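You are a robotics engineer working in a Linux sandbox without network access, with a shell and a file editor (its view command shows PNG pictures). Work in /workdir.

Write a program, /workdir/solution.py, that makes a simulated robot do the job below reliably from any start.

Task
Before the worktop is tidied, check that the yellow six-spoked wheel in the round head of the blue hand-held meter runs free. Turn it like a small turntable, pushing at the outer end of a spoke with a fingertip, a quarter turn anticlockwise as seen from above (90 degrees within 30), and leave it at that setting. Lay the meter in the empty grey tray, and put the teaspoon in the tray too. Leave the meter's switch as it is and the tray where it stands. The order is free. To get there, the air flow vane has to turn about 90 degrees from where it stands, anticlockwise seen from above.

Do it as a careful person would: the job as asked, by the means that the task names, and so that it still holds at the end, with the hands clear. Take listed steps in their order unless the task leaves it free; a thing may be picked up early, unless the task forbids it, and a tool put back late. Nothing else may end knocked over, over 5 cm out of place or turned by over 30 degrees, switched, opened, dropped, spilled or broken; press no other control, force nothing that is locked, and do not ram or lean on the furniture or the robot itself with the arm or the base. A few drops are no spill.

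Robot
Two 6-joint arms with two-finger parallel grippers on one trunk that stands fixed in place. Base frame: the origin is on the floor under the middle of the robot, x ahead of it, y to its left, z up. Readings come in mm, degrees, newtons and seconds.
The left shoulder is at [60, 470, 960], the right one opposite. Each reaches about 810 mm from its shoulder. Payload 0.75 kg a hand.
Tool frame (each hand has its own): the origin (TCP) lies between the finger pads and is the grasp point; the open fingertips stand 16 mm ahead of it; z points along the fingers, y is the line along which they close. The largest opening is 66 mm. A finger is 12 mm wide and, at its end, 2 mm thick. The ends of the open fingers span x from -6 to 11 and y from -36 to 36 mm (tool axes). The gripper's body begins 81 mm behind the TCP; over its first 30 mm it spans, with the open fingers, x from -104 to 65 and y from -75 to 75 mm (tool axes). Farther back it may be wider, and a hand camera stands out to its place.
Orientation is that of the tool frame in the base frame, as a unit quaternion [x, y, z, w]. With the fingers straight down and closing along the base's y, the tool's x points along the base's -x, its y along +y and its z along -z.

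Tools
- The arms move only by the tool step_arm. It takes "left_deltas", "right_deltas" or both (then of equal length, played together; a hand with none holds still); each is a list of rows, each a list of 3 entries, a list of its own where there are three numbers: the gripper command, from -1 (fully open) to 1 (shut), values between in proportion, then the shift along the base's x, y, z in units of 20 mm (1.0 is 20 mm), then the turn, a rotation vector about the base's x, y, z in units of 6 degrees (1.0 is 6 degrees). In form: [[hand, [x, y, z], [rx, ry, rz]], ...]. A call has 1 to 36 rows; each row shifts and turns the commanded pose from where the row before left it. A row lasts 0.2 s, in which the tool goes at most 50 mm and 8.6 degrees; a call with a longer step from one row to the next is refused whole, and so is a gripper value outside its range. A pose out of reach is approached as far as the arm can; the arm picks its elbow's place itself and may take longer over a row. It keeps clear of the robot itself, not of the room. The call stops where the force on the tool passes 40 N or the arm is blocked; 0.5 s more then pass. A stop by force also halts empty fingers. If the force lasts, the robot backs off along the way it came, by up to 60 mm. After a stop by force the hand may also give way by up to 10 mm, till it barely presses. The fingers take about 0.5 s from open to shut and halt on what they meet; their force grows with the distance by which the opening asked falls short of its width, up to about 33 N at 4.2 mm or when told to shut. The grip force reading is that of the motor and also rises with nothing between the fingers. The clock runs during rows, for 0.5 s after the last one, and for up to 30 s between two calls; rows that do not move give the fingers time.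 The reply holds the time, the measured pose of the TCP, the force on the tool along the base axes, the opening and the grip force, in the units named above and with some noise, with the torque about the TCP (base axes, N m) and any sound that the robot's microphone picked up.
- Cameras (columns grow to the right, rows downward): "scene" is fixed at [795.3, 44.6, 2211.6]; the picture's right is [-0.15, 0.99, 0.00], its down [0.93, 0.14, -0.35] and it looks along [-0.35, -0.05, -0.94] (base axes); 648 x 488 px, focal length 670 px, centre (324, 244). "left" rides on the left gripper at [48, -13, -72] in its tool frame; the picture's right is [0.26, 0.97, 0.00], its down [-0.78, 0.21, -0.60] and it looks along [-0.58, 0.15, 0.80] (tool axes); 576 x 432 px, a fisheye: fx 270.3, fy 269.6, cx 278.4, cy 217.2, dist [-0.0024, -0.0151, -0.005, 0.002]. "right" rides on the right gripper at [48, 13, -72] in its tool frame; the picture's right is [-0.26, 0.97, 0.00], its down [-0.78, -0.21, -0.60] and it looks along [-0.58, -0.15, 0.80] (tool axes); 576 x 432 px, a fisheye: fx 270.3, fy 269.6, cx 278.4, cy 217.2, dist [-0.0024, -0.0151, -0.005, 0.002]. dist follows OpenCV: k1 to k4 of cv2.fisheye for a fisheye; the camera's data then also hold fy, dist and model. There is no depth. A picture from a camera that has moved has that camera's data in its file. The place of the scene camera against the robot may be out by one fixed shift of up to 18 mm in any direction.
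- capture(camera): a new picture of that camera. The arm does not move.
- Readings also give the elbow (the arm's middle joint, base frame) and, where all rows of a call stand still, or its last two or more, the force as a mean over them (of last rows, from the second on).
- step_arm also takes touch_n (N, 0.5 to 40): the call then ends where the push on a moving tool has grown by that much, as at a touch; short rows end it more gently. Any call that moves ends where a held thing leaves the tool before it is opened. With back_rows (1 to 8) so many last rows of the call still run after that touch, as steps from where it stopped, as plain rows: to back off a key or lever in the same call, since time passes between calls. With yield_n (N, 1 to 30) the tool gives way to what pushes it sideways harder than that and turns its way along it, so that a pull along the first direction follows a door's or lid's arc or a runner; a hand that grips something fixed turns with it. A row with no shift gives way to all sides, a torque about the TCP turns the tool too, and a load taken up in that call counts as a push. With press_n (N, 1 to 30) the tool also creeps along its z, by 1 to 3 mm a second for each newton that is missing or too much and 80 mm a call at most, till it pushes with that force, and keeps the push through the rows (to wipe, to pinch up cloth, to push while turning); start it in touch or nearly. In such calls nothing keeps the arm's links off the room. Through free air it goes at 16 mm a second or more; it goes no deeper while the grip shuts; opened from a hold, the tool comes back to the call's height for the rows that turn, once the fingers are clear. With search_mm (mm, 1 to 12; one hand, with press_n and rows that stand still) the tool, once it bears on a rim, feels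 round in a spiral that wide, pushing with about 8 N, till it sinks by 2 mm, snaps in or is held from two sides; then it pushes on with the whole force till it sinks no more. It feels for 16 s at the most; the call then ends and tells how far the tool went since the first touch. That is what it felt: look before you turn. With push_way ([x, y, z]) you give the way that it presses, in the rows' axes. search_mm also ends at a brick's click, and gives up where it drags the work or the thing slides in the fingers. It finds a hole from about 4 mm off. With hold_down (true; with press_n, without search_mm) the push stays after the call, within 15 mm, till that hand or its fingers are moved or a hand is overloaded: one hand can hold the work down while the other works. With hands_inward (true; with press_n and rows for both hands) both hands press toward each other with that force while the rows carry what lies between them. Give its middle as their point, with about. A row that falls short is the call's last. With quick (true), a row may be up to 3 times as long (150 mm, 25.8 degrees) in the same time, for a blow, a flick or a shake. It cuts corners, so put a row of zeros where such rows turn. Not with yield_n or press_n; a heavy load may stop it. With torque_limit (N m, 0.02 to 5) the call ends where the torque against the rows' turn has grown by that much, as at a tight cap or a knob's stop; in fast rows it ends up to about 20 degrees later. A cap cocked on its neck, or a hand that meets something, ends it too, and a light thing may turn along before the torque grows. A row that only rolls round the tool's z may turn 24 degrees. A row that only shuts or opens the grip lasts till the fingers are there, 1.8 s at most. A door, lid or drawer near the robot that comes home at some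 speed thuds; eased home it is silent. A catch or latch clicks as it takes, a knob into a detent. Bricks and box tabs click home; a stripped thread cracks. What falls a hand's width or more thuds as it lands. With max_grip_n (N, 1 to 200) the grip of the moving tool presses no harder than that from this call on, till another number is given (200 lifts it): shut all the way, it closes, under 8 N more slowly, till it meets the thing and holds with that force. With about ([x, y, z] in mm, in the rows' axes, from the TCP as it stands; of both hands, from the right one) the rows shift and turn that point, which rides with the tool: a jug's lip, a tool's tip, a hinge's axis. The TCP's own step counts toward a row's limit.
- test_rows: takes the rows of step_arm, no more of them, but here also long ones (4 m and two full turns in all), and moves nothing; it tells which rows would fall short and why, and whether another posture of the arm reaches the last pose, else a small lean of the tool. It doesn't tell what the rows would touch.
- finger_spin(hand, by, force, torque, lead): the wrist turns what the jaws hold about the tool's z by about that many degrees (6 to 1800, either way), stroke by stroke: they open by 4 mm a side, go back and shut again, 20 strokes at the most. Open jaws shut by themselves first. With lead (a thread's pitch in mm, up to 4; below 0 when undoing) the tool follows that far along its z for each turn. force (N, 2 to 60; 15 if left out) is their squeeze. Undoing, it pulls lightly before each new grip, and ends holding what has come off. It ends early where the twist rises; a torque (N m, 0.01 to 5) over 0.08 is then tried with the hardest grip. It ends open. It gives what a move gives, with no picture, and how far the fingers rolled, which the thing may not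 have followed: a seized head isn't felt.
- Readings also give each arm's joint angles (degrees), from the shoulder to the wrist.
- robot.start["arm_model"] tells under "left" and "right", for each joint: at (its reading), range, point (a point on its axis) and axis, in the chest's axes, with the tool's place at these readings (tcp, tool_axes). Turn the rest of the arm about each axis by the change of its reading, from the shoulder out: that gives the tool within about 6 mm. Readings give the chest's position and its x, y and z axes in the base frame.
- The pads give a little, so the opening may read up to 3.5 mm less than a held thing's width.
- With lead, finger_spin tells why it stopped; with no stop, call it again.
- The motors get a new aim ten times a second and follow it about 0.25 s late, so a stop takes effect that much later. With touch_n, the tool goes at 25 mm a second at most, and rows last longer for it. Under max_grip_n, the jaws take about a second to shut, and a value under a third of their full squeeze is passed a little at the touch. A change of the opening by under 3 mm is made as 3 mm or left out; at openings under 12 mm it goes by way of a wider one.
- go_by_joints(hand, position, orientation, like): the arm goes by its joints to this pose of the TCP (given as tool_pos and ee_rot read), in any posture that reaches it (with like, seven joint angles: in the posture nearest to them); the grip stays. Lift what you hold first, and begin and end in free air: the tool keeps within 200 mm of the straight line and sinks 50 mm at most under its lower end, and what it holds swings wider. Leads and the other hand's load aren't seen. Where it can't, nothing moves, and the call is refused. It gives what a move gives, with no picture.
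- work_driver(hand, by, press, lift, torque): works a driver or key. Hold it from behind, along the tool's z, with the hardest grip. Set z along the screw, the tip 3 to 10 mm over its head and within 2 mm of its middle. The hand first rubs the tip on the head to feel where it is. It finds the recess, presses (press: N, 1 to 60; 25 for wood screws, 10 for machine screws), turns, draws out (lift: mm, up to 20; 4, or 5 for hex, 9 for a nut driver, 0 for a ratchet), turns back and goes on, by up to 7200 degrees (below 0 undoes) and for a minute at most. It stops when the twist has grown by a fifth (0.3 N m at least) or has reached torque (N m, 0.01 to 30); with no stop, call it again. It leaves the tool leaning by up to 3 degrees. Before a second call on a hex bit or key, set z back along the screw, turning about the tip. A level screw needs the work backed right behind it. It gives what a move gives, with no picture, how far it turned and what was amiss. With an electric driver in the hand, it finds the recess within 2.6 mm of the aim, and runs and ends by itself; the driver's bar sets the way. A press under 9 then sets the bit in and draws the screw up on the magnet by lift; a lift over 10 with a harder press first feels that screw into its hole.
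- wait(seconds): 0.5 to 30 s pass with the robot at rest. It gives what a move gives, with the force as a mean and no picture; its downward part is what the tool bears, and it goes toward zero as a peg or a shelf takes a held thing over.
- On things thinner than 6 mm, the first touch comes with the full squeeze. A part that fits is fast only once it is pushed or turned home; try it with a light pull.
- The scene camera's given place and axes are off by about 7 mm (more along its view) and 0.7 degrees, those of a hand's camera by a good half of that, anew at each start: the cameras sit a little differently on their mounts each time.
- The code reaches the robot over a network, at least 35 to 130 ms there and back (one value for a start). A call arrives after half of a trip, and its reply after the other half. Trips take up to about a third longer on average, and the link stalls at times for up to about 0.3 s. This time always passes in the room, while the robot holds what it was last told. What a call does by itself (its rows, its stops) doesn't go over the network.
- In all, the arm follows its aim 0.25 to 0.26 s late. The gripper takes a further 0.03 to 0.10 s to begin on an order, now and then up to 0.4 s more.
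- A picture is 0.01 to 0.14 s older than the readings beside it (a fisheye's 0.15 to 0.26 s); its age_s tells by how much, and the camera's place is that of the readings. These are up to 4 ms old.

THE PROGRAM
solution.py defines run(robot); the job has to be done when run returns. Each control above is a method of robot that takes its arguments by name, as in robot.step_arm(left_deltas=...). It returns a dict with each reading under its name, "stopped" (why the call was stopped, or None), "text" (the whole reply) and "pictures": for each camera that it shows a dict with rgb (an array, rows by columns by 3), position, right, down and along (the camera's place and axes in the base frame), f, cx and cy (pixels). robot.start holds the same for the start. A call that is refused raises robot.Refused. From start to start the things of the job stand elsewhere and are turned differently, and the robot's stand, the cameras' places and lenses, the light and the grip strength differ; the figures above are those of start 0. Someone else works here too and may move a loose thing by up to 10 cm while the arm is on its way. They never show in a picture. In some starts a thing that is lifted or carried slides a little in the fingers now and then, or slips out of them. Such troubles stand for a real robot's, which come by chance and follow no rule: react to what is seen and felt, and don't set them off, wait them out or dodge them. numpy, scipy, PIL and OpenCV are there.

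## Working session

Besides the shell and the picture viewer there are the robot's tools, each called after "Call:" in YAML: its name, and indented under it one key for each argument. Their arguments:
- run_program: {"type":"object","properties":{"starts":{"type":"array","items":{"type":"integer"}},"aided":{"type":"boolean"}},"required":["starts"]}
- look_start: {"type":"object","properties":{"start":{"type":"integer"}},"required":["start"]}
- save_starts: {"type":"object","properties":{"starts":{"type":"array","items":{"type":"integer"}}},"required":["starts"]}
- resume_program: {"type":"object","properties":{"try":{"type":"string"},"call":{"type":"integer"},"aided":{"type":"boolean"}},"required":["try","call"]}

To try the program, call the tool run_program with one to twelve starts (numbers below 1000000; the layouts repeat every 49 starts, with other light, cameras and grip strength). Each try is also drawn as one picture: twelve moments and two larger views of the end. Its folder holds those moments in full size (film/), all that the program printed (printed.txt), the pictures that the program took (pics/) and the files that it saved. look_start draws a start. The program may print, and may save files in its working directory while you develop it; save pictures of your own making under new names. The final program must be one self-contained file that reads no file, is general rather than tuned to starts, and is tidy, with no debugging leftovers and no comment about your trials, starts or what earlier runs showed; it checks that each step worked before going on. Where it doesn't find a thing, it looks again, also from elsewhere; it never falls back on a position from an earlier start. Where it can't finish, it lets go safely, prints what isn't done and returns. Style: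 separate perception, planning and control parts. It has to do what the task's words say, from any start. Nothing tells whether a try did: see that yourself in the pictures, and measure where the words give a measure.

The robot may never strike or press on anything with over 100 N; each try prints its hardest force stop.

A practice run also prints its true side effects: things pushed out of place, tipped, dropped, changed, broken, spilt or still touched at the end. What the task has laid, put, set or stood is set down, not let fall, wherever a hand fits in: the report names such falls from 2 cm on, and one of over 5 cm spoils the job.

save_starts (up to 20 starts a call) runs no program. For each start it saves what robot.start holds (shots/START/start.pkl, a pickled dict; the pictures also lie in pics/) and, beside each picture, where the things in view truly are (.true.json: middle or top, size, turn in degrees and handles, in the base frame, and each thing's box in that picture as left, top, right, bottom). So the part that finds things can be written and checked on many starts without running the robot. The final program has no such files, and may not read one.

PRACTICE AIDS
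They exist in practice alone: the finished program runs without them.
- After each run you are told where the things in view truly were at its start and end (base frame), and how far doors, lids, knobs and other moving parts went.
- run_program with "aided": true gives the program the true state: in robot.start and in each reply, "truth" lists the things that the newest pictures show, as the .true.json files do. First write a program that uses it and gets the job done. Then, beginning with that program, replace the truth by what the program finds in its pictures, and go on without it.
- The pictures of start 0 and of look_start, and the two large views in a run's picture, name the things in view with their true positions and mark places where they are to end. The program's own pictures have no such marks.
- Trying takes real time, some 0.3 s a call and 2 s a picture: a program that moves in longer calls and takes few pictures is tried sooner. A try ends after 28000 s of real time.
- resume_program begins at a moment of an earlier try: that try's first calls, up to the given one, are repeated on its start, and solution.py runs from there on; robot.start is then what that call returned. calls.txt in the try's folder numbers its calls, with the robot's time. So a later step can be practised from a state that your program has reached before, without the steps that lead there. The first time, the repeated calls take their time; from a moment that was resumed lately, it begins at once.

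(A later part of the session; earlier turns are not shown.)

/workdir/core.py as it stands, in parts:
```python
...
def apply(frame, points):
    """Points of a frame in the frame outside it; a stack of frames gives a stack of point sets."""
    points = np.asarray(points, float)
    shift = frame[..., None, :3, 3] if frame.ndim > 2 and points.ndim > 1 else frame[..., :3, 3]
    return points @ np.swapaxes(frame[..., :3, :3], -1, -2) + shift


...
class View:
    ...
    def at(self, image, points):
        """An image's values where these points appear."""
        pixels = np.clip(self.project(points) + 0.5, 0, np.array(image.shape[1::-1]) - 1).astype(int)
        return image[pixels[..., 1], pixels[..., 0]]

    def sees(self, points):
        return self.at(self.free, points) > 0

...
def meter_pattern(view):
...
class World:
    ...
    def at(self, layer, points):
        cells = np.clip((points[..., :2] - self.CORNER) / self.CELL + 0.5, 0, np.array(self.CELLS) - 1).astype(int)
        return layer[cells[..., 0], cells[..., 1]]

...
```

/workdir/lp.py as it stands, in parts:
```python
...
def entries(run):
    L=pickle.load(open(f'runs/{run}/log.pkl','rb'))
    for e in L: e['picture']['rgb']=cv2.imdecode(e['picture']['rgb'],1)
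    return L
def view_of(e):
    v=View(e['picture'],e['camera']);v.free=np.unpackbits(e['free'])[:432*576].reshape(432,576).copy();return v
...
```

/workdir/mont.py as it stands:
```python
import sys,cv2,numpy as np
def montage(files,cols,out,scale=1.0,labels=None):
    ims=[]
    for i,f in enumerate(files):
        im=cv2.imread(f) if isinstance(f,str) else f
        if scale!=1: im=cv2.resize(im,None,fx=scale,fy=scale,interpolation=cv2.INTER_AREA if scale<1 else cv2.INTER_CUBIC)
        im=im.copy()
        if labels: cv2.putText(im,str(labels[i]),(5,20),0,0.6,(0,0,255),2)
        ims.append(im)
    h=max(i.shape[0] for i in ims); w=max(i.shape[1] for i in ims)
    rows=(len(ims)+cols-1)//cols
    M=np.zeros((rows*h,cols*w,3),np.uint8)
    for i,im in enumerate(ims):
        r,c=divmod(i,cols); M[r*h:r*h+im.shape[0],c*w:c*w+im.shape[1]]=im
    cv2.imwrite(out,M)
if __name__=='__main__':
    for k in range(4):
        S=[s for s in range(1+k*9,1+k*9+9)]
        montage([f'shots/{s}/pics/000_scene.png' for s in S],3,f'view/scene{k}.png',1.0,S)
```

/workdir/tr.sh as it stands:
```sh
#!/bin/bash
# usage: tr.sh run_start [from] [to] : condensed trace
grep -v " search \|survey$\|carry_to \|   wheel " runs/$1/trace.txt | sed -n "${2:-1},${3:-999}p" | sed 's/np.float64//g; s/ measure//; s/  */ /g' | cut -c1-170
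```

```bash
cd /workdir && ./tr.sh 015_start13 | head -190
```

```text
 11.4 #5 meter 30 0.77 [40 78 45 24] 0.98 [419.6 130.5 916.1] y83 t2.2 spoke 30.1 TRUE [419. 140. 929.] 83 t0 w-0.0
 15.0 #7 turn_wheel
 21.0 #9 meter 30 0.92 [40 78 46 26] 0.99 [418.9 135.2 915.5] y83 t0.2 spoke 30.0 TRUE [419. 140. 929.] 83 t0 w-0.0
 21.0 #9 plan_stroke Stroke(side='left', finger=1, pitch=(22.0), start=(-54.95935400600456), end=(43.097225649753696))
 23.7 #11 meter 30 0.72 [37 75 48 17] 1.00 [422.1 138. 916.4] y83 t1.0 spoke 30.0 TRUE [419. 140. 929.] 83 t0 w-0.0
 27.7 #14 meter 6 [17 72 45 14] 0.97 [421. 137.4 914.6] y83 t0.2 spoke 30.1 TRUE [419. 140. 929.] 83 t0 w-0.0
 29.3 #16 meter 3 [ 0 68 31 13] 0.93 [421.1 136.7 915.3] y83 t0.1 spoke 30.1 TRUE [419. 140. 929.] 83 t0 w-0.0
 30.7 #18 meter 3 [ 0 51 31 14] 0.92 [421.1 137.3 914.1] y83 t0.2 spoke 30.0 TRUE [419. 140. 929.] 83 t0 w-0.0
 32.3 #20 meter 3 [ 0 41 32 14] 0.93 [420.8 136.7 915.3] y83 t0.1 spoke 30.0 TRUE [419. 140. 929.] 83 t0 w-0.0
 34.2 #22 meter 3 [ 0 38 33 12] 0.94 [420.7 136.6 916.5] y83 t0.3 spoke 36.1 TRUE [419. 140. 929.] 83 t0 w6.2
 36.0 #24 meter 3 [ 7 35 33 9] 0.93 [419.1 135.8 917.1] y83 t0.7 spoke 53.9 TRUE [419. 140. 929.] 83 t0 w23.8
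 37.9 #26 meter 3 [15 40 34 9] 0.97 [417.4 134.7 917.2] y83 t1.0 spoke 7.0 TRUE [419. 140. 929.] 83 t0 w36.8
 39.7 #28 meter 3 [14 38 32 8] 0.93 [415.6 134.1 916.5] y83 t1.4 spoke 30.5 TRUE [419. 140. 929.] 83 t0 w65.4
 41.5 #30 meter 3 [12 45 36 10] 0.91 [414.9 133.6 915.5] y83 t1.9 spoke 35.1 TRUE [419. 140. 929.] 83 t0 w65.2
 43.3 #32 meter 3 [12 49 34 12] 0.94 [414.4 133.5 914.6] y83 t2.0 spoke 36.7 TRUE [419. 140. 929.] 83 t0 w67.6
 45.1 #34 meter 3 [13 45 25 14] 0.85 [414. 133.3 913.6] y83 t2.1 spoke 43.6 TRUE [419. 140. 929.] 83 t0 w73.5
 46.5 #36 meter 3 [12 41 26 14] 0.82 [414.3 133.4 913.7] y83 t2.1 spoke 43.8 TRUE [419. 140. 929.] 83 t0 w73.8
 48.2 #38 meter 3 [12 54 26 16] 0.88 [414.4 133.3 913.9] y83 t2.0 spoke 43.8 TRUE [419. 140. 929.] 83 t0 w73.9
 50.2 #40 meter 3 [15 68 41 21] 0.98 [415.2 134.6 915.1] y83 t0.2 spoke 44.0 TRUE [419. 140. 929.] 83 t0 w73.9
 58.0 #44 meter 30 0.95 [40 78 47 26] 0.99 [417.5 137.1 916. ] y83 t0.8 spoke 44.0 TRUE [419. 140. 929.] 83 t0 w73.9
 61.8 #46 stow meter
 67.8 #48 meter 30 0.92 [40 78 47 26] 0.99 [417.3 134.9 914.8] y83 t0.1 spoke 44.0 TRUE [419. 140. 929.] 83 t0 w73.9
 67.8 #48 plan_carry left 0.26 hold [16.8 0. 21.6] y180 p-27 place [ 379. -102.8 918. ] y70 t0.0 rel [ 0. 18. 3.] y-8 t0.0
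 67.8 #48 check_tray left
 74.2 #50 tray 30 0.57 [24 22 15 24] 0.83 [ 392.5 -112.3 918.1] y77 t1.8 TRUE [ 396. -104. 935.] 77 t0
 74.2 #50 pick left meter 
 81.0 #52 meter 30 0.94 [40 78 48 31] 1.00 [423.5 134.9 911.7] y84 t2.8 spoke 44.0 TRUE [419. 140. 929.] 83 t0 w73.9
 85.0 #55 meter 6 [40 78 46 32] 0.99 [419.6 137.7 914.5] y84 t0.6 spoke 44.1 TRUE [419. 140. 929.] 83 t0 w73.9
 86.5 #57 meter 6 [40 78 45 32] 0.98 [419.4 136.9 914.8] y84 t0.3 spoke 44.0 TRUE [419. 140. 929.] 83 t0 w73.9
 95.3 #64 lower False [34.3 29.6 24.7 19.8 14.4 10.1 4.5 -0.7]
 97.3 #66 meter 4 [37 72 46 31] 0.98 [418.5 137.1 914.6] y85 t0.3 spoke 43.9 TRUE [418. 140. 929.] 84 t0 w73.9
 97.3 #66 check_hold gap 54.4 hold [16.7 -0.4 19.8] y179 p-27.5 thing [418.5 137.1 914.6] y85 t0.3 slack 155
 99.5 #68 meter 4 [37 7 26 31] 0.53 NONE TRUE [419. 141. 977.] 84 t1 w73.9
 99.5 #68 meter 12 0.56 [37 7 26 31] 0.53 NONE TRUE [419. 141. 977.] 84 t1 w73.9
 99.5 #68 check_hold gap 54.4 hold [16.7 -0.4 19.8] y179 p-27.5 thing [418.7 137.8 963. ] y85 t1.1 slack 134
103.7 #70 meter 4 [37 73 48 17] 0.93 [ 385.3 -113.8 974.2] y69 t19.3 spoke 43.9 TRUE [ 384. -106. 983.] 69 t20 w73.9
103.7 #70 check_hold gap 54.4 hold [16.8 -0.4 19.7] y179 p-27.7 thing [ 385.3 -113.8 974.2] y69 t19.3 slack 34
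103.7 #70 tray 6 [ 6 15 2 11] 0.87 [ 393.2 -111.7 917.2] y78 t1.4 TRUE [ 396. -104. 935.] 77 t0
105.2 #72 meter 4 [37 72 47 15] 0.90 [ 382.6 -111.8 962.7] y70 t18.1 spoke 43.8 TRUE [ 381. -104. 974.] 70 t18 w73.9
105.2 #72 check_hold gap 54.4 hold [16.8 -0.4 19.7] y179 p-27.7 thing [ 382.6 -111.8 962.7] y70 t18.1 slack 36
105.2 #72 tray 6 [17 15 0 12] 0.90 [ 395.1 -110.2 914.9] y78 t0.2 TRUE [ 396. -104. 935.] 77 t0
106.6 #74 meter 4 [37 73 46 21] 0.94 [ 382.3 -110.5 970.3] y70 t18.2 spoke 43.9 TRUE [ 381. -103. 981.] 70 t18 w73.9
106.6 #74 check_hold gap 54.4 hold [16.8 -0.4 19.7] y179 p-27.7 thing [ 382.3 -110.5 970.3] y70 t18.2 slack 37
106.6 #74 tray 6 [ 9 15 0 12] 0.88 [ 395.5 -110. 914.7] y78 t0.2 TRUE [ 396. -104. 935.] 77 t0
106.6 #74 set_down left 
110.7 #77 lower True [36.8 34.1 33.6 40.1]
110.7 #77 TROUBLE the hand met something too soon
114.1 #78 set_down left 
124.1 #86 lower False [43.9 35.5 31.1 27.3 21.6 16.3 10.1 5.2 -0.1]
131.2 #92 lower True [37.9 29.8 24.5 22.1 21.5 21.2 21.4]
131.2 #92 touch_down [ 1.7 -2.8 -2.6] F[-0.1 -0.3 5.2] slack 154
131.2 #93 meter 4 [37 68 46 32] 0.95 [421.2 134.3 912.6] y85 t1.5 spoke 43.9 TRUE [420. 137. 929.] 83 t0 w73.9
131.2 #93 check_hold gap 54.4 hold [17.1 -0.4 19.2] y180 p-30.1 thing [421.2 134.3 912.6] y85 t1.5 slack 154
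142.7 #99 stow meter
148.5 #101 meter 30 0.92 [40 78 45 26] 0.98 [418.8 133. 911.1] y83 t0.6 spoke 43.9 TRUE [420. 137. 929.] 83 t0 w73.9
148.5 #101 plan_carry left 0.29 hold [16.8 0. 21.6] y180 p-27 place [381.1 -98.7 918. ] y70 t0.0 rel [-0. 18. 3.] y-8 t0.0
148.5 #101 check_tray left
154.6 #103 tray 30 0.59 [27 21 16 24] 0.84 [ 392. -111.8 917. ] y77 t1.8 TRUE [ 396. -104. 935.] 77 t0
154.6 #103 pick left meter 
161.3 #105 meter 30 0.92 [40 78 47 31] 0.99 [424.3 131.3 912.7] y84 t2.8 spoke 44.0 TRUE [420. 137. 929.] 83 t0 w73.9
165.3 #108 meter 6 [40 78 45 32] 0.98 [420.1 134.4 914.6] y84 t0.7 spoke 44.0 TRUE [420. 137. 929.] 83 t0 w73.9
166.8 #110 meter 6 [40 78 46 32] 0.99 [420.1 133.4 914.9] y84 t0.1 spoke 44.0 TRUE [420. 137. 929.] 83 t0 w73.9
175.8 #117 lower False [35.8 28.4 23.5 18.3 13.9 8.9 4.8 -0.9]
177.8 #119 meter 4 [37 67 47 31] 0.96 [420.2 133.7 914.5] y85 t0.3 spoke 44.0 TRUE [419. 137. 929.] 83 t0 w73.9
177.8 #119 check_hold gap 54.4 hold [16.8 -0.3 20. ] y180 p-27.2 thing [420.2 133.7 914.5] y85 t0.3 slack 152
180.0 #121 meter 4 [37 6 24 31] 0.51 NONE TRUE [420. 138. 975.] 83 t1 w73.9
180.0 #121 meter 12 0.57 [37 6 24 31] 0.51 NONE TRUE [420. 138. 975.] 83 t1 w73.9
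180.0 #121 check_hold gap 54.4 hold [16.8 -0.3 20. ] y180 p-27.2 thing [420.1 134.6 961.1] y84 t1.1 slack 130
184.0 #123 meter 4 [37 73 48 22] 0.95 [ 384.8 -112.3 974.6] y69 t19.2 spoke 43.9 TRUE [ 383. -105. 983.] 69 t20 w73.9
184.0 #123 check_hold gap 54.4 hold [16.9 -0.3 19.9] y180 p-27.2 thing [ 384.8 -112.3 974.6] y69 t19.2 slack 35
184.0 #123 tray 6 [ 5 15 1 11] 0.86 [ 393.9 -111.3 916.6] y78 t1.2 TRUE [ 396. -104. 935.] 77 t0
185.4 #125 meter 4 [37 72 46 19] 0.92 [ 384.1 -110.8 969. ] y70 t18.2 spoke 43.9 TRUE [ 382. -103. 979.] 70 t18 w73.9
185.4 #125 check_hold gap 54.4 hold [16.9 -0.3 19.9] y180 p-27.2 thing [ 384.1 -110.8 969. ] y70 t18.2 slack 36
185.4 #125 tray 6 [ 9 15 0 12] 0.88 [ 394.3 -109.8 913.9] y78 t0.4 TRUE [ 396. -104. 935.] 77 t0
186.9 #127 meter 4 [37 72 48 13] 0.90 [ 382.8 -108. 963.3] y70 t17.8 spoke 43.9 TRUE [ 381. -101. 973.] 70 t17 w73.9
186.9 #127 check_hold gap 54.4 hold [16.9 -0.3 19.9] y180 p-27.3 thing [ 382.8 -108. 963.3] y70 t17.8 slack 38
186.9 #127 tray 6 [13 15 0 13] 0.87 [ 395.7 -109.9 916.4] y78 t0.3 TRUE [ 396. -104. 935.] 77 t0
186.9 #127 set_down left 
189.3 #129 lower True [28.4 31.3 34.3]
189.3 #129 TROUBLE the hand met something too soon
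190.7 #131 meter 4 [37 72 47 19] 0.93 [ 388.7 -111.3 975.7] y70 t19.6 spoke 43.9 TRUE [ 387. -104. 986.] 70 t19 w73.9
190.7 #131 check_hold gap 54.4 hold [16.9 -0.3 19.9] y180 p-27.2 thing [ 388.7 -111.3 975.7] y70 t19.6 slack 35
194.4 #132 set_down left 
206.1 #141 lower False [54.7 44.5 37.3 32.8 25.7 21. 14.7 9.7 5.2 0.1]
212.2 #146 lower True [38.1 30.4 24.2 22.2 21.6 21.6]
212.2 #146 touch_down [-0. -2.2 -2.4] F[-0.5 1. 5.2] slack 151
212.2 #147 meter 4 [37 69 47 32] 0.96 [420.2 131.4 912.6] y84 t1.5 spoke 43.9 TRUE [419. 134. 929.] 82 t0 w73.9
212.2 #147 check_hold gap 54.4 hold [17.1 -0.4 19.6] y180 p-29.0 thing [420.2 131.4 912.6] y84 t1.5 slack 151
222.9 #153 stow meter
228.9 #155 meter 30 0.93 [40 78 44 26] 0.98 [418.2 130. 911.4] y82 t0.6 spoke 44.0 TRUE [419. 134. 929.] 82 t0 w73.9
228.9 #155 plan_carry left 0.32 hold [16.8 0. 21.6] y180 p-27 place [381.3 -96.3 918. ] y70 t0.0 rel [ 0. 18. 3.] y-8 t0.0
228.9 #155 check_tray left
235.7 #157 tray 30 0.56 [32 20 15 24] 0.86 [ 392.1 -111.7 917. ] y77 t1.8 TRUE [ 396. -104. 935.] 77 t0
235.7 #157 pick left meter 
242.2 #159 meter 30 0.94 [40 78 47 31] 0.99 [423. 128.1 911.9] y83 t2.6 spoke 44.2 TRUE [419. 134. 929.] 82 t0 w73.9
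246.2 #162 meter 6 [40 77 45 32] 0.98 [419.5 131.3 914.9] y84 t0.6 spoke 44.0 TRUE [419. 134. 929.] 82 t0 w73.9
247.7 #164 meter 6 [40 78 44 32] 0.98 [419.4 130.4 915. ] y84 t0.0 spoke 44.0 TRUE [419. 134. 929.] 82 t0 w73.9
255.5 #170 lower False [36.4 30.1 22.9 16.7 11.8 5.1 1. ]
257.5 #172 meter 4 [37 69 47 31] 0.97 [418.4 130.8 914.3] y84 t0.2 spoke 44.0 TRUE [418. 134. 929.] 83 t0 w73.9
257.5 #172 check_hold gap 54.4 hold [16.7 -0.4 22.2] y179 p-27.2 thing [418.4 130.8 914.3] y84 t0.2 slack 149
259.7 #174 meter 4 [37 7 29 31] 0.54 NONE TRUE [419. 133. 975.] 83 t1 w73.9
259.7 #174 meter 12 0.57 [37 7 29 31] 0.54 NONE TRUE [419. 133. 975.] 83 t1 w73.9
259.7 #174 check_hold gap 54.4 hold [16.7 -0.4 22.2] y179 p-27.2 thing [418.9 130. 961.3] y84 t0.8 slack 128
263.6 #176 meter 4 [37 73 47 24] 0.96 [ 385.9 -112.4 977. ] y69 t19.5 spoke 44.0 TRUE [ 385. -105. 986.] 69 t20 w73.9
263.6 #176 check_hold gap 54.4 hold [16.7 -0.4 22.1] y179 p-27.3 thing [ 385.9 -112.4 977. ] y69 t19.5 slack 34
263.6 #176 tray 6 [ 6 15 3 11] 0.88 [ 393.5 -111.9 916.9] y78 t1.2 TRUE [ 396. -104. 935.] 77 t0
265.0 #178 meter 4 [37 72 47 16] 0.91 [ 385.5 -113.1 971.2] y70 t19.3 spoke 43.9 TRUE [ 384. -105. 981.] 70 t19 w73.9
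265.0 #178 check_hold gap 54.4 hold [16.8 -0.4 22.1] y179 p-27.4 thing [ 385.5 -113.1 971.2] y70 t19.3 slack 35
265.0 #178 tray 6 [10 15 2 11] 0.86 [ 395.3 -110.6 914.5] y78 t0.1 TRUE [ 396. -104. 935.] 77 t0
266.5 #180 meter 4 [37 73 47 17] 0.92 [ 384.2 -110.6 961.7] y70 t18.4 spoke 43.9 TRUE [ 382. -103. 972.] 70 t18 w73.9
266.5 #180 check_hold gap 54.4 hold [16.7 -0.4 22.1] y179 p-27.3 thing [ 384.2 -110.6 961.7] y70 t18.4 slack 38
266.5 #180 tray 6 [18 15 0 12] 0.90 [ 395.3 -110.6 915.7] y78 t0.2 TRUE [ 396. -104. 935.] 77 t0
266.5 #180 set_down left 
270.2 #183 lower True [27.2 27.4 25.3 30.3]
270.2 #183 TROUBLE the hand met something too soon
271.6 #185 meter 4 [37 72 47 22] 0.94 [ 387.2 -113.6 969. ] y70 t19.3 spoke 43.9 TRUE [ 385. -106. 980.] 70 t19 w73.9
271.6 #185 check_hold gap 54.4 hold [16.7 -0.4 22.1] y179 p-27.4 thing [ 387.2 -113.6 969. ] y70 t19.3 slack 35
275.2 #186 set_down left 
286.7 #195 lower False [57.5 51.1 42.8 34.4 27.3 21.6 15.8 10.5 5.7 0.4]
292.8 #200 lower True [38.4 31. 23.8 21.4 21.2 21.4]
292.8 #200 touch_down [ 1.2 -1.1 -2.6] F[-8.8 3.5 2.1] slack 148
292.8 #201 meter 4 [37 74 47 32] 0.98 [420.8 129.4 912.3] y84 t1.2 spoke 44.0 TRUE [420. 132. 929.] 82 t0 w73.9
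292.8 #201 check_hold gap 54.4 hold [17. -0.4 21.9] y180 p-29.0 thing [420.8 129.4 912.3] y84 t1.2 slack 148
303.5 #207 stow meter
309.5 #209 meter 30 0.93 [40 78 44 26] 0.98 [418.6 128.8 910.7] y82 t0.7 spoke 44.0 TRUE [420. 132. 929.] 82 t0 w73.9
309.5 #209 plan_carry left 0.29 hold [16.8 0. 21.6] y180 p-27 place [380.5 -98.3 918. ] y70 t0.0 rel [ -0. -18. 3.] y172 t0.0
309.5 #209 check_tray left
315.8 #211 tray 30 0.58 [14 24 31 21] 0.87 [ 391.9 -111.6 917.7] y-103 t2.0 TRUE [ 396. -104. 935.] 77 t0
315.8 #211 pick left meter 
322.4 #213 meter 30 0.93 [40 78 47 31] 0.99 [424.7 126.3 911.2] y83 t3.0 spoke 44.1 TRUE [420. 132. 929.] 82 t0 w73.9
326.3 #216 meter 6 [40 76 45 32] 0.97 [420.3 129.6 915.4] y84 t0.5 spoke 44.0 TRUE [420. 132. 929.] 82 t0 w73.9
327.8 #218 meter 6 [40 78 45 32] 0.98 [420.3 128.9 914. ] y84 t0.1 spoke 44.0 TRUE [420. 132. 929.] 82 t0 w73.9
336.8 #225 lower False [36.9 31.5 24.8 19.6 15. 8.9 4.6 0.3]
338.8 #227 meter 4 [37 67 45 31] 0.95 [420.1 128.8 915.1] y84 t0.4 spoke 44.0 TRUE [419. 132. 929.] 83 t0 w73.9
338.8 #227 check_hold gap 54.4 hold [16.4 -0.3 20.4] y180 p-27.6 thing [420.1 128.8 915.1] y84 t0.4 slack 149
341.0 #229 meter 4 [37 11 25 31] 0.54 NONE TRUE [420. 132. 975.] 83 t1 w73.9
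341.0 #229 meter 12 0.57 [37 11 25 31] 0.54 NONE TRUE [420. 132. 975.] 83 t1 w73.9
341.0 #229 check_hold gap 54.4 hold [16.4 -0.3 20.4] y180 p-27.6 thing [420.4 129. 961.6] y84 t0.9 slack 129
344.6 #231 meter 4 [37 73 48 18] 0.93 [ 384.9 -110.9 975.2] y69 t18.9 spoke 43.9 TRUE [ 383. -103. 984.] 69 t19 w73.9
344.6 #231 check_hold gap 54.4 hold [16.4 -0.3 20.4] y180 p-27.6 thing [ 384.9 -110.9 975.2] y69 t18.9 slack 35
344.6 #231 tray 6 [ 1 11 6 15] 0.87 [ 393.6 -111.2 917.3] y-102 t1.3 TRUE [ 396. -104. 935.] 77 t0
346.3 #233 meter 4 [37 72 47 17] 0.92 [ 384.1 -112.7 974.5] y70 t18.7 spoke 43.9 TRUE [ 382. -105. 985.] 70 t19 w73.9
346.3 #233 check_hold gap 54.4 hold [16.4 -0.3 20.4] y180 p-27.6 thing [ 384.1 -112.7 974.5] y70 t18.7 slack 35
346.3 #233 tray 6 [ 3 11 7 14] 0.88 [ 395.1 -110.7 915.3] y-102 t0.3 TRUE [ 396. -104. 935.] 77 t0
347.8 #235 meter 4 [37 72 47 11] 0.88 [ 382.9 -111.1 965.9] y70 t18.4 spoke 43.8 TRUE [ 381. -103. 977.] 70 t18 w73.9
347.8 #235 check_hold gap 54.4 hold [16.4 -0.3 20.4] y180 p-27.7 thing [ 382.9 -111.1 965.9] y70 t18.4 slack 37
347.8 #235 tray 6 [ 0 12 12 15] 0.89 [ 395. -110.5 914.6] y-102 t0.3 TRUE [ 396. -104. 935.] 77 t0
347.8 #235 set_down left 
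355.6 #241 lower False [32.6 30.1 22.8 16.4 11.1 4.6 0.2]
359.4 #244 lower True [38.2 32.5 32.6 32.4]
359.4 #244 touch_down [1.1 0.1 8.4] F[-7.6 9. 1.6] slack 35
359.4 #245 meter 4 [37 75 48 13] 0.90 [ 383.2 -108. 927.1] y71 t13.5 spoke 44.0 TRUE [ 382. -101. 939.] 70 t13 w73.9
359.4 #245 check_hold gap 54.4 hold [16.5 -0.3 20.2] y180 p-28.6 thing [ 383.2 -108. 927.1] y71 t13.5 slack 35
366.3 #249 check_tray left
372.1 #251 tray 30 0.46 [13 23 17 25] 0.75 [ 391.7 -110.5 913.5] y-102 t2.8 TRUE [ 396. -104. 935.] 77 t0
372.1 #251 meter 30 0.71 [40 67 48 16] 1.00 [ 384.1 -112.1 918.3] y67 t2.2 spoke 44.0 TRUE [ 383. -102. 933.] 67 t0 w73.9
376.7 #253 stow teaspoon
381.1 #255 teaspoon 30 0.96 [ 370. -327.4 915. ] y56 t0.0 TRUE [ 375. -331. 922.] 59 t0
381.1 #255 plan_carry right 0.62 hold [-7.8 -0. 15.8] y180 p-12 place [ 428.8 -135.6 918. ] y-103 t0.0 rel [20. 42. 3.] y0 t0.0
381.1 #255 check_tray right
384.0 #257 tray 30 0.42 [18 22 15 19] 0.93 [ 391.4 -107.4 909.4] y-104 t2.5 TRUE [ 396. -104. 935.] 77 t0
384.0 #257 meter 30 0.87 [40 72 48 24] 1.00 [ 383.2 -107.2 922.9] y65 t0.7 spoke 43.9 TRUE [ 383. -102. 933.] 67 t0 w73.9
384.0 #257 pick right teaspoon 
387.5 #259 teaspoon 30 0.92 [ 374.5 -332.8 915. ] y55 t0.0 TRUE [ 375. -331. 922.] 59 t0
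391.5 #262 teaspoon 6 0.9 [ 374.1 -332.9 915. ] y55 t0.0 TRUE [ 375. -331. 922.] 59 t0
396.4 #266 lower False [21.5 14.7 10.3 4.3 1.1]
402.6 #271 lower True [39.1 31.1 25. 24.7 24.7 24.8]
402.6 #271 touch_down [-0.2 -1. 0.8] F[-9.9 -5.1 9.5] slack 194
404.6 #273 check_hold gap 5.8 hold [-7.8 -0. 15.8] y180 p-12.0 thing [ 373.8 -333.6 915.9] y56 t0.7 slack 194
406.6 #275 check_hold gap 5.8 hold [-7.8 -0. 15.8] y180 p-12.0 thing [ 375.6 -332.3 965.4] y56 t0.1 slack 168
412.3 #277 check_hold gap 5.8 hold [-7.8 -0. 15.8] y180 p-12.0 thing [ 431.3 -141.5 963. ] y-104 t2.8 slack 76
412.3 #277 tray 6 [ 0 9 0 13] 0.81 NONE TRUE [ 396. -104. 935.] 77 t0
412.3 #277 set_down right 
419.8 #283 lower False [30.6 25.1 18.5 13.9 8.5 5.5 -2. ]
424.5 #287 lower True [36. 28.9 27.2 26.3 26.4]
424.5 #287 touch_down [0.4 0.2 2.4] F[-3. -1.6 2.5] slack 102
424.5 #288 check_hold gap 5.8 hold [-7.8 -0. 15.8] y180 p-12.0 thing [ 433.8 -139.7 920.4] y-105 t0.8 slack 102
431.6 #292 check_tray right
437.5 #294 tray 30 0.38 [20 21 15 21] 0.94 [ 394.7 -108.5 910.7] y-104 t0.7 TRUE [ 392. -104. 935.] 77 t0
437.5 #294 meter 30 0.91 [40 71 45 23] 0.99 [ 379.4 -106.8 923.4] y65 t0.8 spoke 43.9 TRUE [ 379. -102. 933.] 67 t0 w73.9
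437.5 #294 teaspoon 30 0.37 [ 429.3 -154.6 918. ] y-97 t0.0 TRUE [ 432. -138. 926.] -102 t13
441.7 #296 stow teaspoon
447.7 #298 teaspoon 30 0.33 NONE TRUE [ 432. -138. 926.] -102 t13
449.5 #300 teaspoon 30 0.33 NONE TRUE [ 432. -138. 926.] -102 t13
449.5 #300 TROUBLE the teaspoon is not where it seemed to be
453.5 #302 stow teaspoon
453.5 #302 search_by_hand teaspoon
467.0 #307 teaspoon 30 0.08 NONE TRUE [ 432. -138. 926.] -102 t13
468.9 #309 teaspoon 30 0.05 NONE TRUE [ 432. -138. 926.] -102 t13
468.9 #309 TROUBLE the teaspoon is not where it seemed to be
```

```bash
cd /workdir && cat lp.py; cat q1.py; cat q2.py; ls runs/015_start13 runs/015_start13/film; cat jl.py
```

```text
import pickle,cv2,numpy as np,sys
from mont import montage
from core import *
SH={'meter':METER,'tray':TRAY,'teaspoon':SPOON}
def entries(run):
    L=pickle.load(open(f'runs/{run}/log.pkl','rb'))
    for e in L: e['picture']['rgb']=cv2.imdecode(e['picture']['rgb'],1)
    return L
def view_of(e):
    v=View(e['picture'],e['camera']);v.free=np.unpackbits(e['free'])[:432*576].reshape(432,576).copy();return v
def draw(e,pose_=None):
    v=view_of(e);im=e['picture']['rgb'][...,::-1].copy()
    cs,_=cv2.findContours(v.free,cv2.RETR_LIST,cv2.CHAIN_APPROX_NONE);cv2.drawContours(im,cs,-1,(0,0,255),1)
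    sh=SH[e['shape']]
    for F,c in ((e['guess'],(0,255,255)),(e['pose'] if pose_ is None else pose_,(0,255,0))):
        if F is None: continue
        for b in sh.boxes:
            for p in v.project(apply(F,border(*b[:4],[b[4] if sh is not SPOON else 6],6))):cv2.circle(im,tuple(int(x) for x in p),1,c,-1)
    return im
if __name__=='__main__':
    ims=[];lab=[];C={}
    for a in sys.argv[1:]:
        run,ns=a.split(':');L=C.setdefault(run,None) or entries(run);C[run]=L
        for n in ns.split(','):
            sh={'m':'meter','t':'tray','s':'teaspoon'}[n[0]]
            e=[e for e in L if e['n']==int(n[1:]) and e['shape']==sh][-1];ims.append(draw(e));lab.append(run[9:]+' '+n)
    montage(ims,2 if len(ims)<=4 else 3,'view/m.png',1 if len(ims)<=4 else 0.85,lab)
from p1 import *
from mont import montage
SH={'meter':METER,'tray':TRAY,'spoon':SPOON}
def world_of(s,pic=None,T=None):
    st=pickle.load(open(f'shots/{s}/start.pkl','rb'));P=poses(T or truth(s))
    pic=pic or st['pictures']['scene'];v=View(pic)
    F,_=meter_pattern(v).search(grid(np.arange(*WORK_X,5),np.arange(*WORK_Y,5),[915]))
    shift=(P['meter'][:3,3]-F[:3,3])*[1,1,0];v=View(pic,pose(shift)@v.camera)
    w=World();w.poses={SH[n]:P[n] for n in P};w.map_worktop(v)
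    return w,{sd:Kinematics(st,sd) for sd in('left','right')},v
if __name__=='__main__':
    ims=[];lab=[]
    A=[(s,)+(lambda e:(e[1],e[6]))(pickle.load(open(f'runs/009_start{s}/log.pkl','rb'))[0]) for s in [1,7,14,17,25,32]]+[(s,) for s in (0,3,9,12,13,22)]
    for a in A:
        w,K,v=world_of(*a)
        cells=np.insert(w.CORNER+w.CELL*np.indices(w.CELLS).transpose(1,2,0),2,WORKTOP_Z,2)
        im=np.ascontiguousarray(v.at(v.rgb,cells)[...,::-1]).astype(np.uint8)
        im[w.room==0]=(0,0,255);im[w.footing==5]=(0,255,0);im[(w.room>17)&(w.room<23)]=(255,0,255)
        ims.append(im[::-1,::-1]);lab.append(a[0])
    montage(ims,3,'view/a.png',2,lab)
from q1 import *
def joints_of(k,tool):
    q=k.rest.copy();st=k.forward(q)[0];mx=[]
    for t in k.path(st,tool,40): q=k.solve(k.within_reach(t),q)
    return q
def desc(k,tool):
    q=joints_of(k,tool);bad=((q<k.limits[:,0]+3)|(q>k.limits[:,1]-3)).any()
    return 's%d l%d%s'%(k.slack(tool),np.degrees(np.arcsin(tool[2,1])),' LIMIT%s'%q if bad else '')
def one(s):
    w,K,v=world_of(s);o=str(s);t0=time.time()
    try:
        st=plan_stroke(w,K,30,90);M=w.poses[METER]
        o+=' | %s p%d %d..%d'%(st.side[0],st.pitch*st.finger,st.start,st.end)
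    except Trouble as e:o+=' '+str(e)
    for sh in (METER,SPOON):
        for hop in range(3):
            try:c=plan_carry(w,K,sh,goal_places(w,K,sh))
            except Trouble as e:o+='\n    '+str(e);break
            k=K[c.side];a=w.poses[sh];w.poses[sh]=c.place;rel=inverse(w.poses[TRAY])@c.place
            path=carry_path(w,k,sh,c.hold,raised(a,54),raised(c.place,51))
            o+=' || %s %s %.2f x%d f%d p%d %s -> %s %s z%d'%(sh.name[0],c.side[0],c.score,c.hold[0,3],yaw_of(c.hold),np.degrees(np.arcsin(-c.hold[2,0])),desc(k,k.leaned(a@c.hold,GRIPS[sh].take.lean)),desc(k,k.leaned(c.place@c.hold,GRIPS[sh].release.lean)),
               ('tray %d %d yaw %d'%(rel[0,3],rel[1,3],yaw_of(rel))) if w.in_tray(sh) else 'RELAY %s'%c.place[:2,3],(path@inverse(c.hold))[:,2,3].max()-915)
            if w.in_tray(sh):break
    return o+' %.1fs'%(time.time()-t0)
if __name__=='__main__':
    for r in Pool().map(one,range(38)):print(r)
runs/015_start13:
calls.txt
film
film.png
log.pkl
mov.pkl
pics
printed.txt
solution.py
trace.txt

runs/015_start13/film:
00_0s.png
01_28s.png
02_50s.png
03_86s.png
04_110s.png
05_155s.png
06_194s.png
07_264s.png
08_322s.png
09_442s.png
10_489s.png
11_524s.png
import pickle,numpy as np,sys
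from core import *
np.set_printoptions(precision=2,suppress=True,linewidth=220)
def load(run):
    st,M=pickle.load(open(f'runs/{run}/mov.pkl','rb'));out=[]
    for side in ('left','right'):
        k=Kinematics(st,side);cmd=pose(st[side+'_tool_pos'],Rotation.from_quat(st[side+'_ee_rot']).as_matrix())
        q=k.solve(cmd,np.array(st[side+'_joint angles'])[k.moving]);qc=q.copy()
        for m in M:
            if m['side']!=side: continue
            path=[qc]
            for g,s,r in m['rows']:
                cmd=pose(cmd[:3,3]+20*np.array(s),turn(6*np.array(r))@cmd[:3,:3])
            rd=pose(m['tool_pos'],Rotation.from_quat(m['ee_rot']).as_matrix());ja=np.array(m['joint angles'])[k.moving]
            q1=k.solve(rd,ja)
            if m['stopped']:cmd=rd
            qc1=k.solve(cmd,q1);J=k.forward(q1)[1]
            tau=J[:3].T@np.array(m['contact_force'])*180/np.pi/1000+J[3:].T@np.array(m['wrist_torque'])
            out.append(dict(n=m['n'],side=side,dq=q1-q,dc=qc1-qc,off=qc1-q1,tau=tau,gap=m['finger_gap'],slack=k.slack(rd),cs=k.slack(cmd),rows=len(m['rows']),q=q1,err=(cmd-rd)[:3,3],ja=ja));q,qc=q1,qc1
    return out
if __name__=='__main__':
    a,b=int(sys.argv[2]),int(sys.argv[3])
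    for e in load(sys.argv[1]):
        if a<=e['n']<=b:print(e['n'],e['side'][0],'g%2.0f s%3.0f r%2d'%(e['gap'],e['slack'],e['rows']),'dq',e['dq'][:5],'off',e['off'],'tau',e['tau'][:3].round(1))
```

```bash
cd /workdir && python lp.py 015_start13:s294,s298,t277,t294 && python jl.py 015_start13 276 293
```

```text
276 r g 6 s 76 r25 dq [ 12.98  20.04 -29.43  13.49  -8.37] off [-0.42  0.42 -0.55  1.44 -1.03 -0.81] tau [-0.3  1.7  5.5]
278 r g 6 s 79 r 4 dq [-0.08 -0.08  1.25  0.31 -1.68] off [-0.4  -1.5   0.42  1.39 -1.19 -0.75] tau [-0.6 -1.1 -5.3]
279 r g 6 s 83 r 3 dq [ 0.01 -0.01  1.31  0.04 -1.52] off [-0.45 -1.64  0.36  1.35 -1.18 -0.91] tau [-0.7 -0.6 -5.5]
280 r g 6 s 85 r 3 dq [ 0.   -0.08  1.02  0.04 -1.04] off [-0.47 -1.72  0.55  1.46 -1.63 -0.99] tau [-0.8 -0.5 -4.9]
281 r g 6 s 89 r 3 dq [-0.02 -0.23  1.47  0.08 -2.02] off [-0.47 -1.66  0.3   1.51 -1.25 -0.96] tau [-0.5 -0.4 -5.3]
282 r g 6 s 91 r 3 dq [-0.03 -0.01  0.68  0.31 -1.21] off [-0.45 -1.76  0.69  1.34 -1.47 -0.86] tau [-0.5 -1.1 -5.3]
283 r g 6 s 96 r 3 dq [ 0.02 -0.1   1.64 -0.05 -1.77] off [-0.49 -1.84  0.45  1.38 -1.35 -0.93] tau [-0.9 -0.6 -5.2]
284 r g 6 s100 r 4 dq [ 0.04 -0.07  1.52 -0.16 -1.79] off [-0.54  0.32 -0.08  1.62 -0.8  -1.2 ] tau [-0.2 -0.   1.8]
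285 r g 6 s100 r 3 dq [-0.04  0.21  0.    0.04 -0.32] off [-0.49  0.46  0.48  1.71 -1.35 -1.31] tau [-0.2 -3.5 -3.3]
286 r g 6 s102 r 3 dq [-0.   -0.15  0.49  0.17 -0.9 ] off [-0.5   0.94  0.53  1.66 -1.24 -1.4 ] tau [ 0.2 -7.8 -7.2]
287 r g 6 s102 r 2 dq [ 0.02 -0.01 -0.01 -0.    0.01] off [-0.51  0.65 -0.08  1.58 -0.35 -1.22] tau [ 0.4 -1.8 -0.5]
289 r g20 s102 r 5 dq [-0.07 -0.04  0.07  0.01 -0.01] off [-0.44  0.69 -0.15  1.57 -0.33 -1.14] tau [-0.2 -1.5 -0.6]
290 r g20 s 79 r 8 dq [-0.07 -1.09 -8.29 -0.3   9.92] off [-0.38 -1.75 -0.3   1.31 -0.78 -0.78] tau [0.  3.6 2.1]
291 r g20 s 65 r 4 dq [ 0.04 -0.13 -5.37 -0.05  5.07] off [-0.45 -1.73  0.15  1.24 -0.85 -0.73] tau [0.  3.9 3. ]
292 r g66 s 65 r 4 dq [ 0.01  0.1  -0.31 -0.01  0.21] off [-0.45 -1.83  0.46  1.24 -1.06 -0.77] tau [-0.2  1.8 -0.2]
293 r g66 s 36 r26 dq [  7.07   2.78 -13.79  -6.3   22.38] off [ 0.75 -1.58 -0.12 -1.04 -0.36 -0.09] tau [-0.3 -0.4 -3.9]
```

View /workdir/view/m.png

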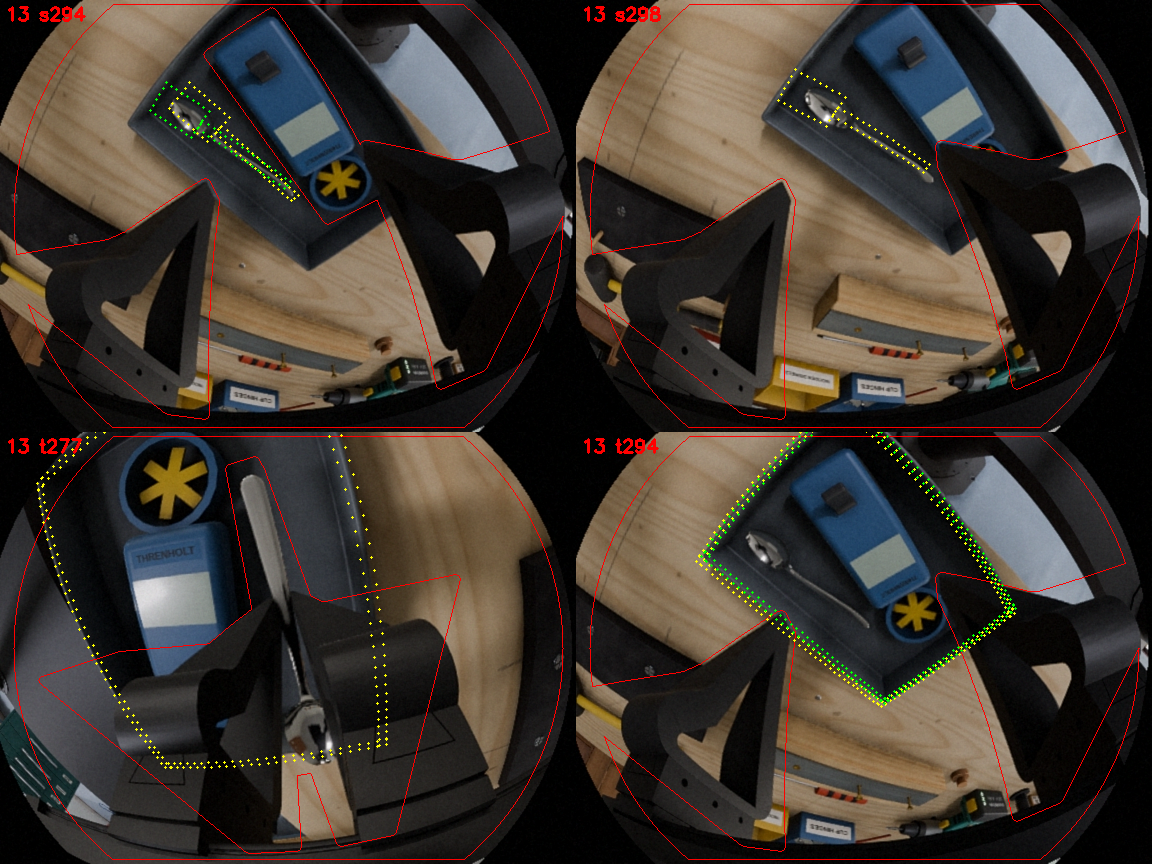

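```bash
cd /workdir && python lp.py 014_start8:m50,m9 014_start25:s335 && ./tr.sh 014_start8 | sed -n '20,36p' && cat > w1.py <<'E'
from lp import *
np.set_printoptions(precision=2,suppress=True,linewidth=200)
import glob
# tint of the meter's parts in all logged pictures with a fit
rows=[]
for r in sorted(glob.glob('runs/01[1-5]_start*')):
    L=entries(r[5:]);o=[]
    for e in L:
        if e['shape']=='meter' and e['spread'][0]==30:
            v=view_of(e);F=e['pose'] if e['pose'] is not None else e['guess']
            P=meter_pattern(v);t=[]
            for pts,_,_ in P.parts[:2]:
                p=apply(F,pts);s=v.sees(p)
                t.append(np.percentile(v.at(v.tint,p)[s],[25,50,75]) if s.any() else np.zeros(3))
            o.append((e['n'],e['pose'] is not None,*t[0],*t[1],*v.wood))
    o=np.array(o);print(r,len(o),'worst yellow',o[o[:,3].argmax()][[0,1,2,3,4]],'worst blue',o[o[:,6].argmin()][[0,1,5,6,7,8,9,10]])
E
python w1.py
```

```text
 59.6 #44 stow meter
 65.1 #46 meter 30 0.93 [40 78 48 29] 1.00 [384.3 168.7 915.1] y-162 t0.2 spoke 0.1 TRUE [386. 169. 929.] -158 t0 w90.1
 65.1 #46 plan_carry left 0.24 hold [-32.8 -0. 21.6] y0 p-27 place [461.5 -69.9 918. ] y-92 t0.0 rel [-0. 18. 3.] y172 t0.0
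 65.1 #46 check_tray left
 70.5 #48 tray 30 0.55 [46 16 13 14] 0.83 [475.8 -79.4 912.4] y91 t1.4 TRUE [484. -71. 935.] 96 t0
 70.5 #48 pick left meter 
 74.9 #50 meter 30 0.09 [32 17 8 4] 0.33 NONE TRUE [386. 169. 929.] -158 t0 w90.1
 74.9 #50 TROUBLE the meter was lost from sight
 78.4 #52 stow meter
 83.9 #54 meter 30 0.93 [40 78 48 30] 1.00 [387.1 165.4 913.8] y-162 t1.2 spoke 0.0 TRUE [386. 169. 929.] -158 t0 w90.1
 83.9 #54 plan_carry left 0.24 hold [-32.8 -0. 21.6] y0 p-27 place [460.7 -70.4 918. ] y-92 t0.0 rel [ 0. 18. 3.] y172 t0.0
 83.9 #54 check_tray left
 89.2 #56 tray 30 0.55 [41 16 13 14] 0.79 [476.9 -79.3 912.9] y91 t1.2 TRUE [484. -71. 935.] 96 t0
 89.2 #56 pick left meter 
 93.7 #58 meter 30 0.11 [40 9 9 3] 0.33 NONE TRUE [386. 169. 929.] -158 t0 w90.1
 93.7 #58 TROUBLE the meter was lost from sight
 97.2 #60 stow meter
runs/011_start17 12 worst yellow [48.    1.   -1.14 -0.98 -0.93] worst blue [ 48.     1.     0.89   0.97   1.03 176.17 151.09 123.15]
runs/011_start2 9 worst yellow [48.    1.   -0.39 -0.32 -0.28] worst blue [ 48.     1.     0.54   0.74   1.03 159.4  141.06 106.75]
runs/012_start0 17 worst yellow [76.  1.  0.  0.  0.] worst blue [106.     1.     0.89   1.06   1.22 153.88 124.42  88.24]
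runs/012_start1 3 worst yellow [11.    1.   -1.25 -1.04 -0.87] worst blue [ 11.     1.     0.95   1.11   1.19 148.94 120.25  81.06]
runs/012_start25 19 worst yellow [64.    1.   -2.32 -1.98 -1.63] worst blue [ 22.     1.     1.04   1.18   1.3  142.56 115.95  79.72]
runs/012_start3 9 worst yellow [75.    1.   -2.57 -2.14 -1.68] worst blue [139.     1.     1.16   1.23   1.31 152.87 129.7   92.21]
runs/012_start6 16 worst yellow [52.  1.  0.  0.  0.] worst blue [164.     1.     1.18   1.31   1.42 142.65 115.65  78.85]
runs/012_start8 11 worst yellow [48.    1.   -0.31 -0.23 -0.2 ] worst blue [ 48.     1.     0.88   1.13   1.34 135.51 117.65  91.27]Traceback (most recent call last):
  File "/workdir/w1.py", line 7, in <module>
    L=entries(r[5:]);o=[]
  File "/workdir/lp.py", line 6, in entries
    L=pickle.load(open(f'runs/{run}/log.pkl','rb'))
                  ~~~~^^^^^^^^^^^^^^^^^^^^^^^^^^^^
FileNotFoundError: [Errno 2] No such file or directory: 'runs/013_start13/log.pkl'
```

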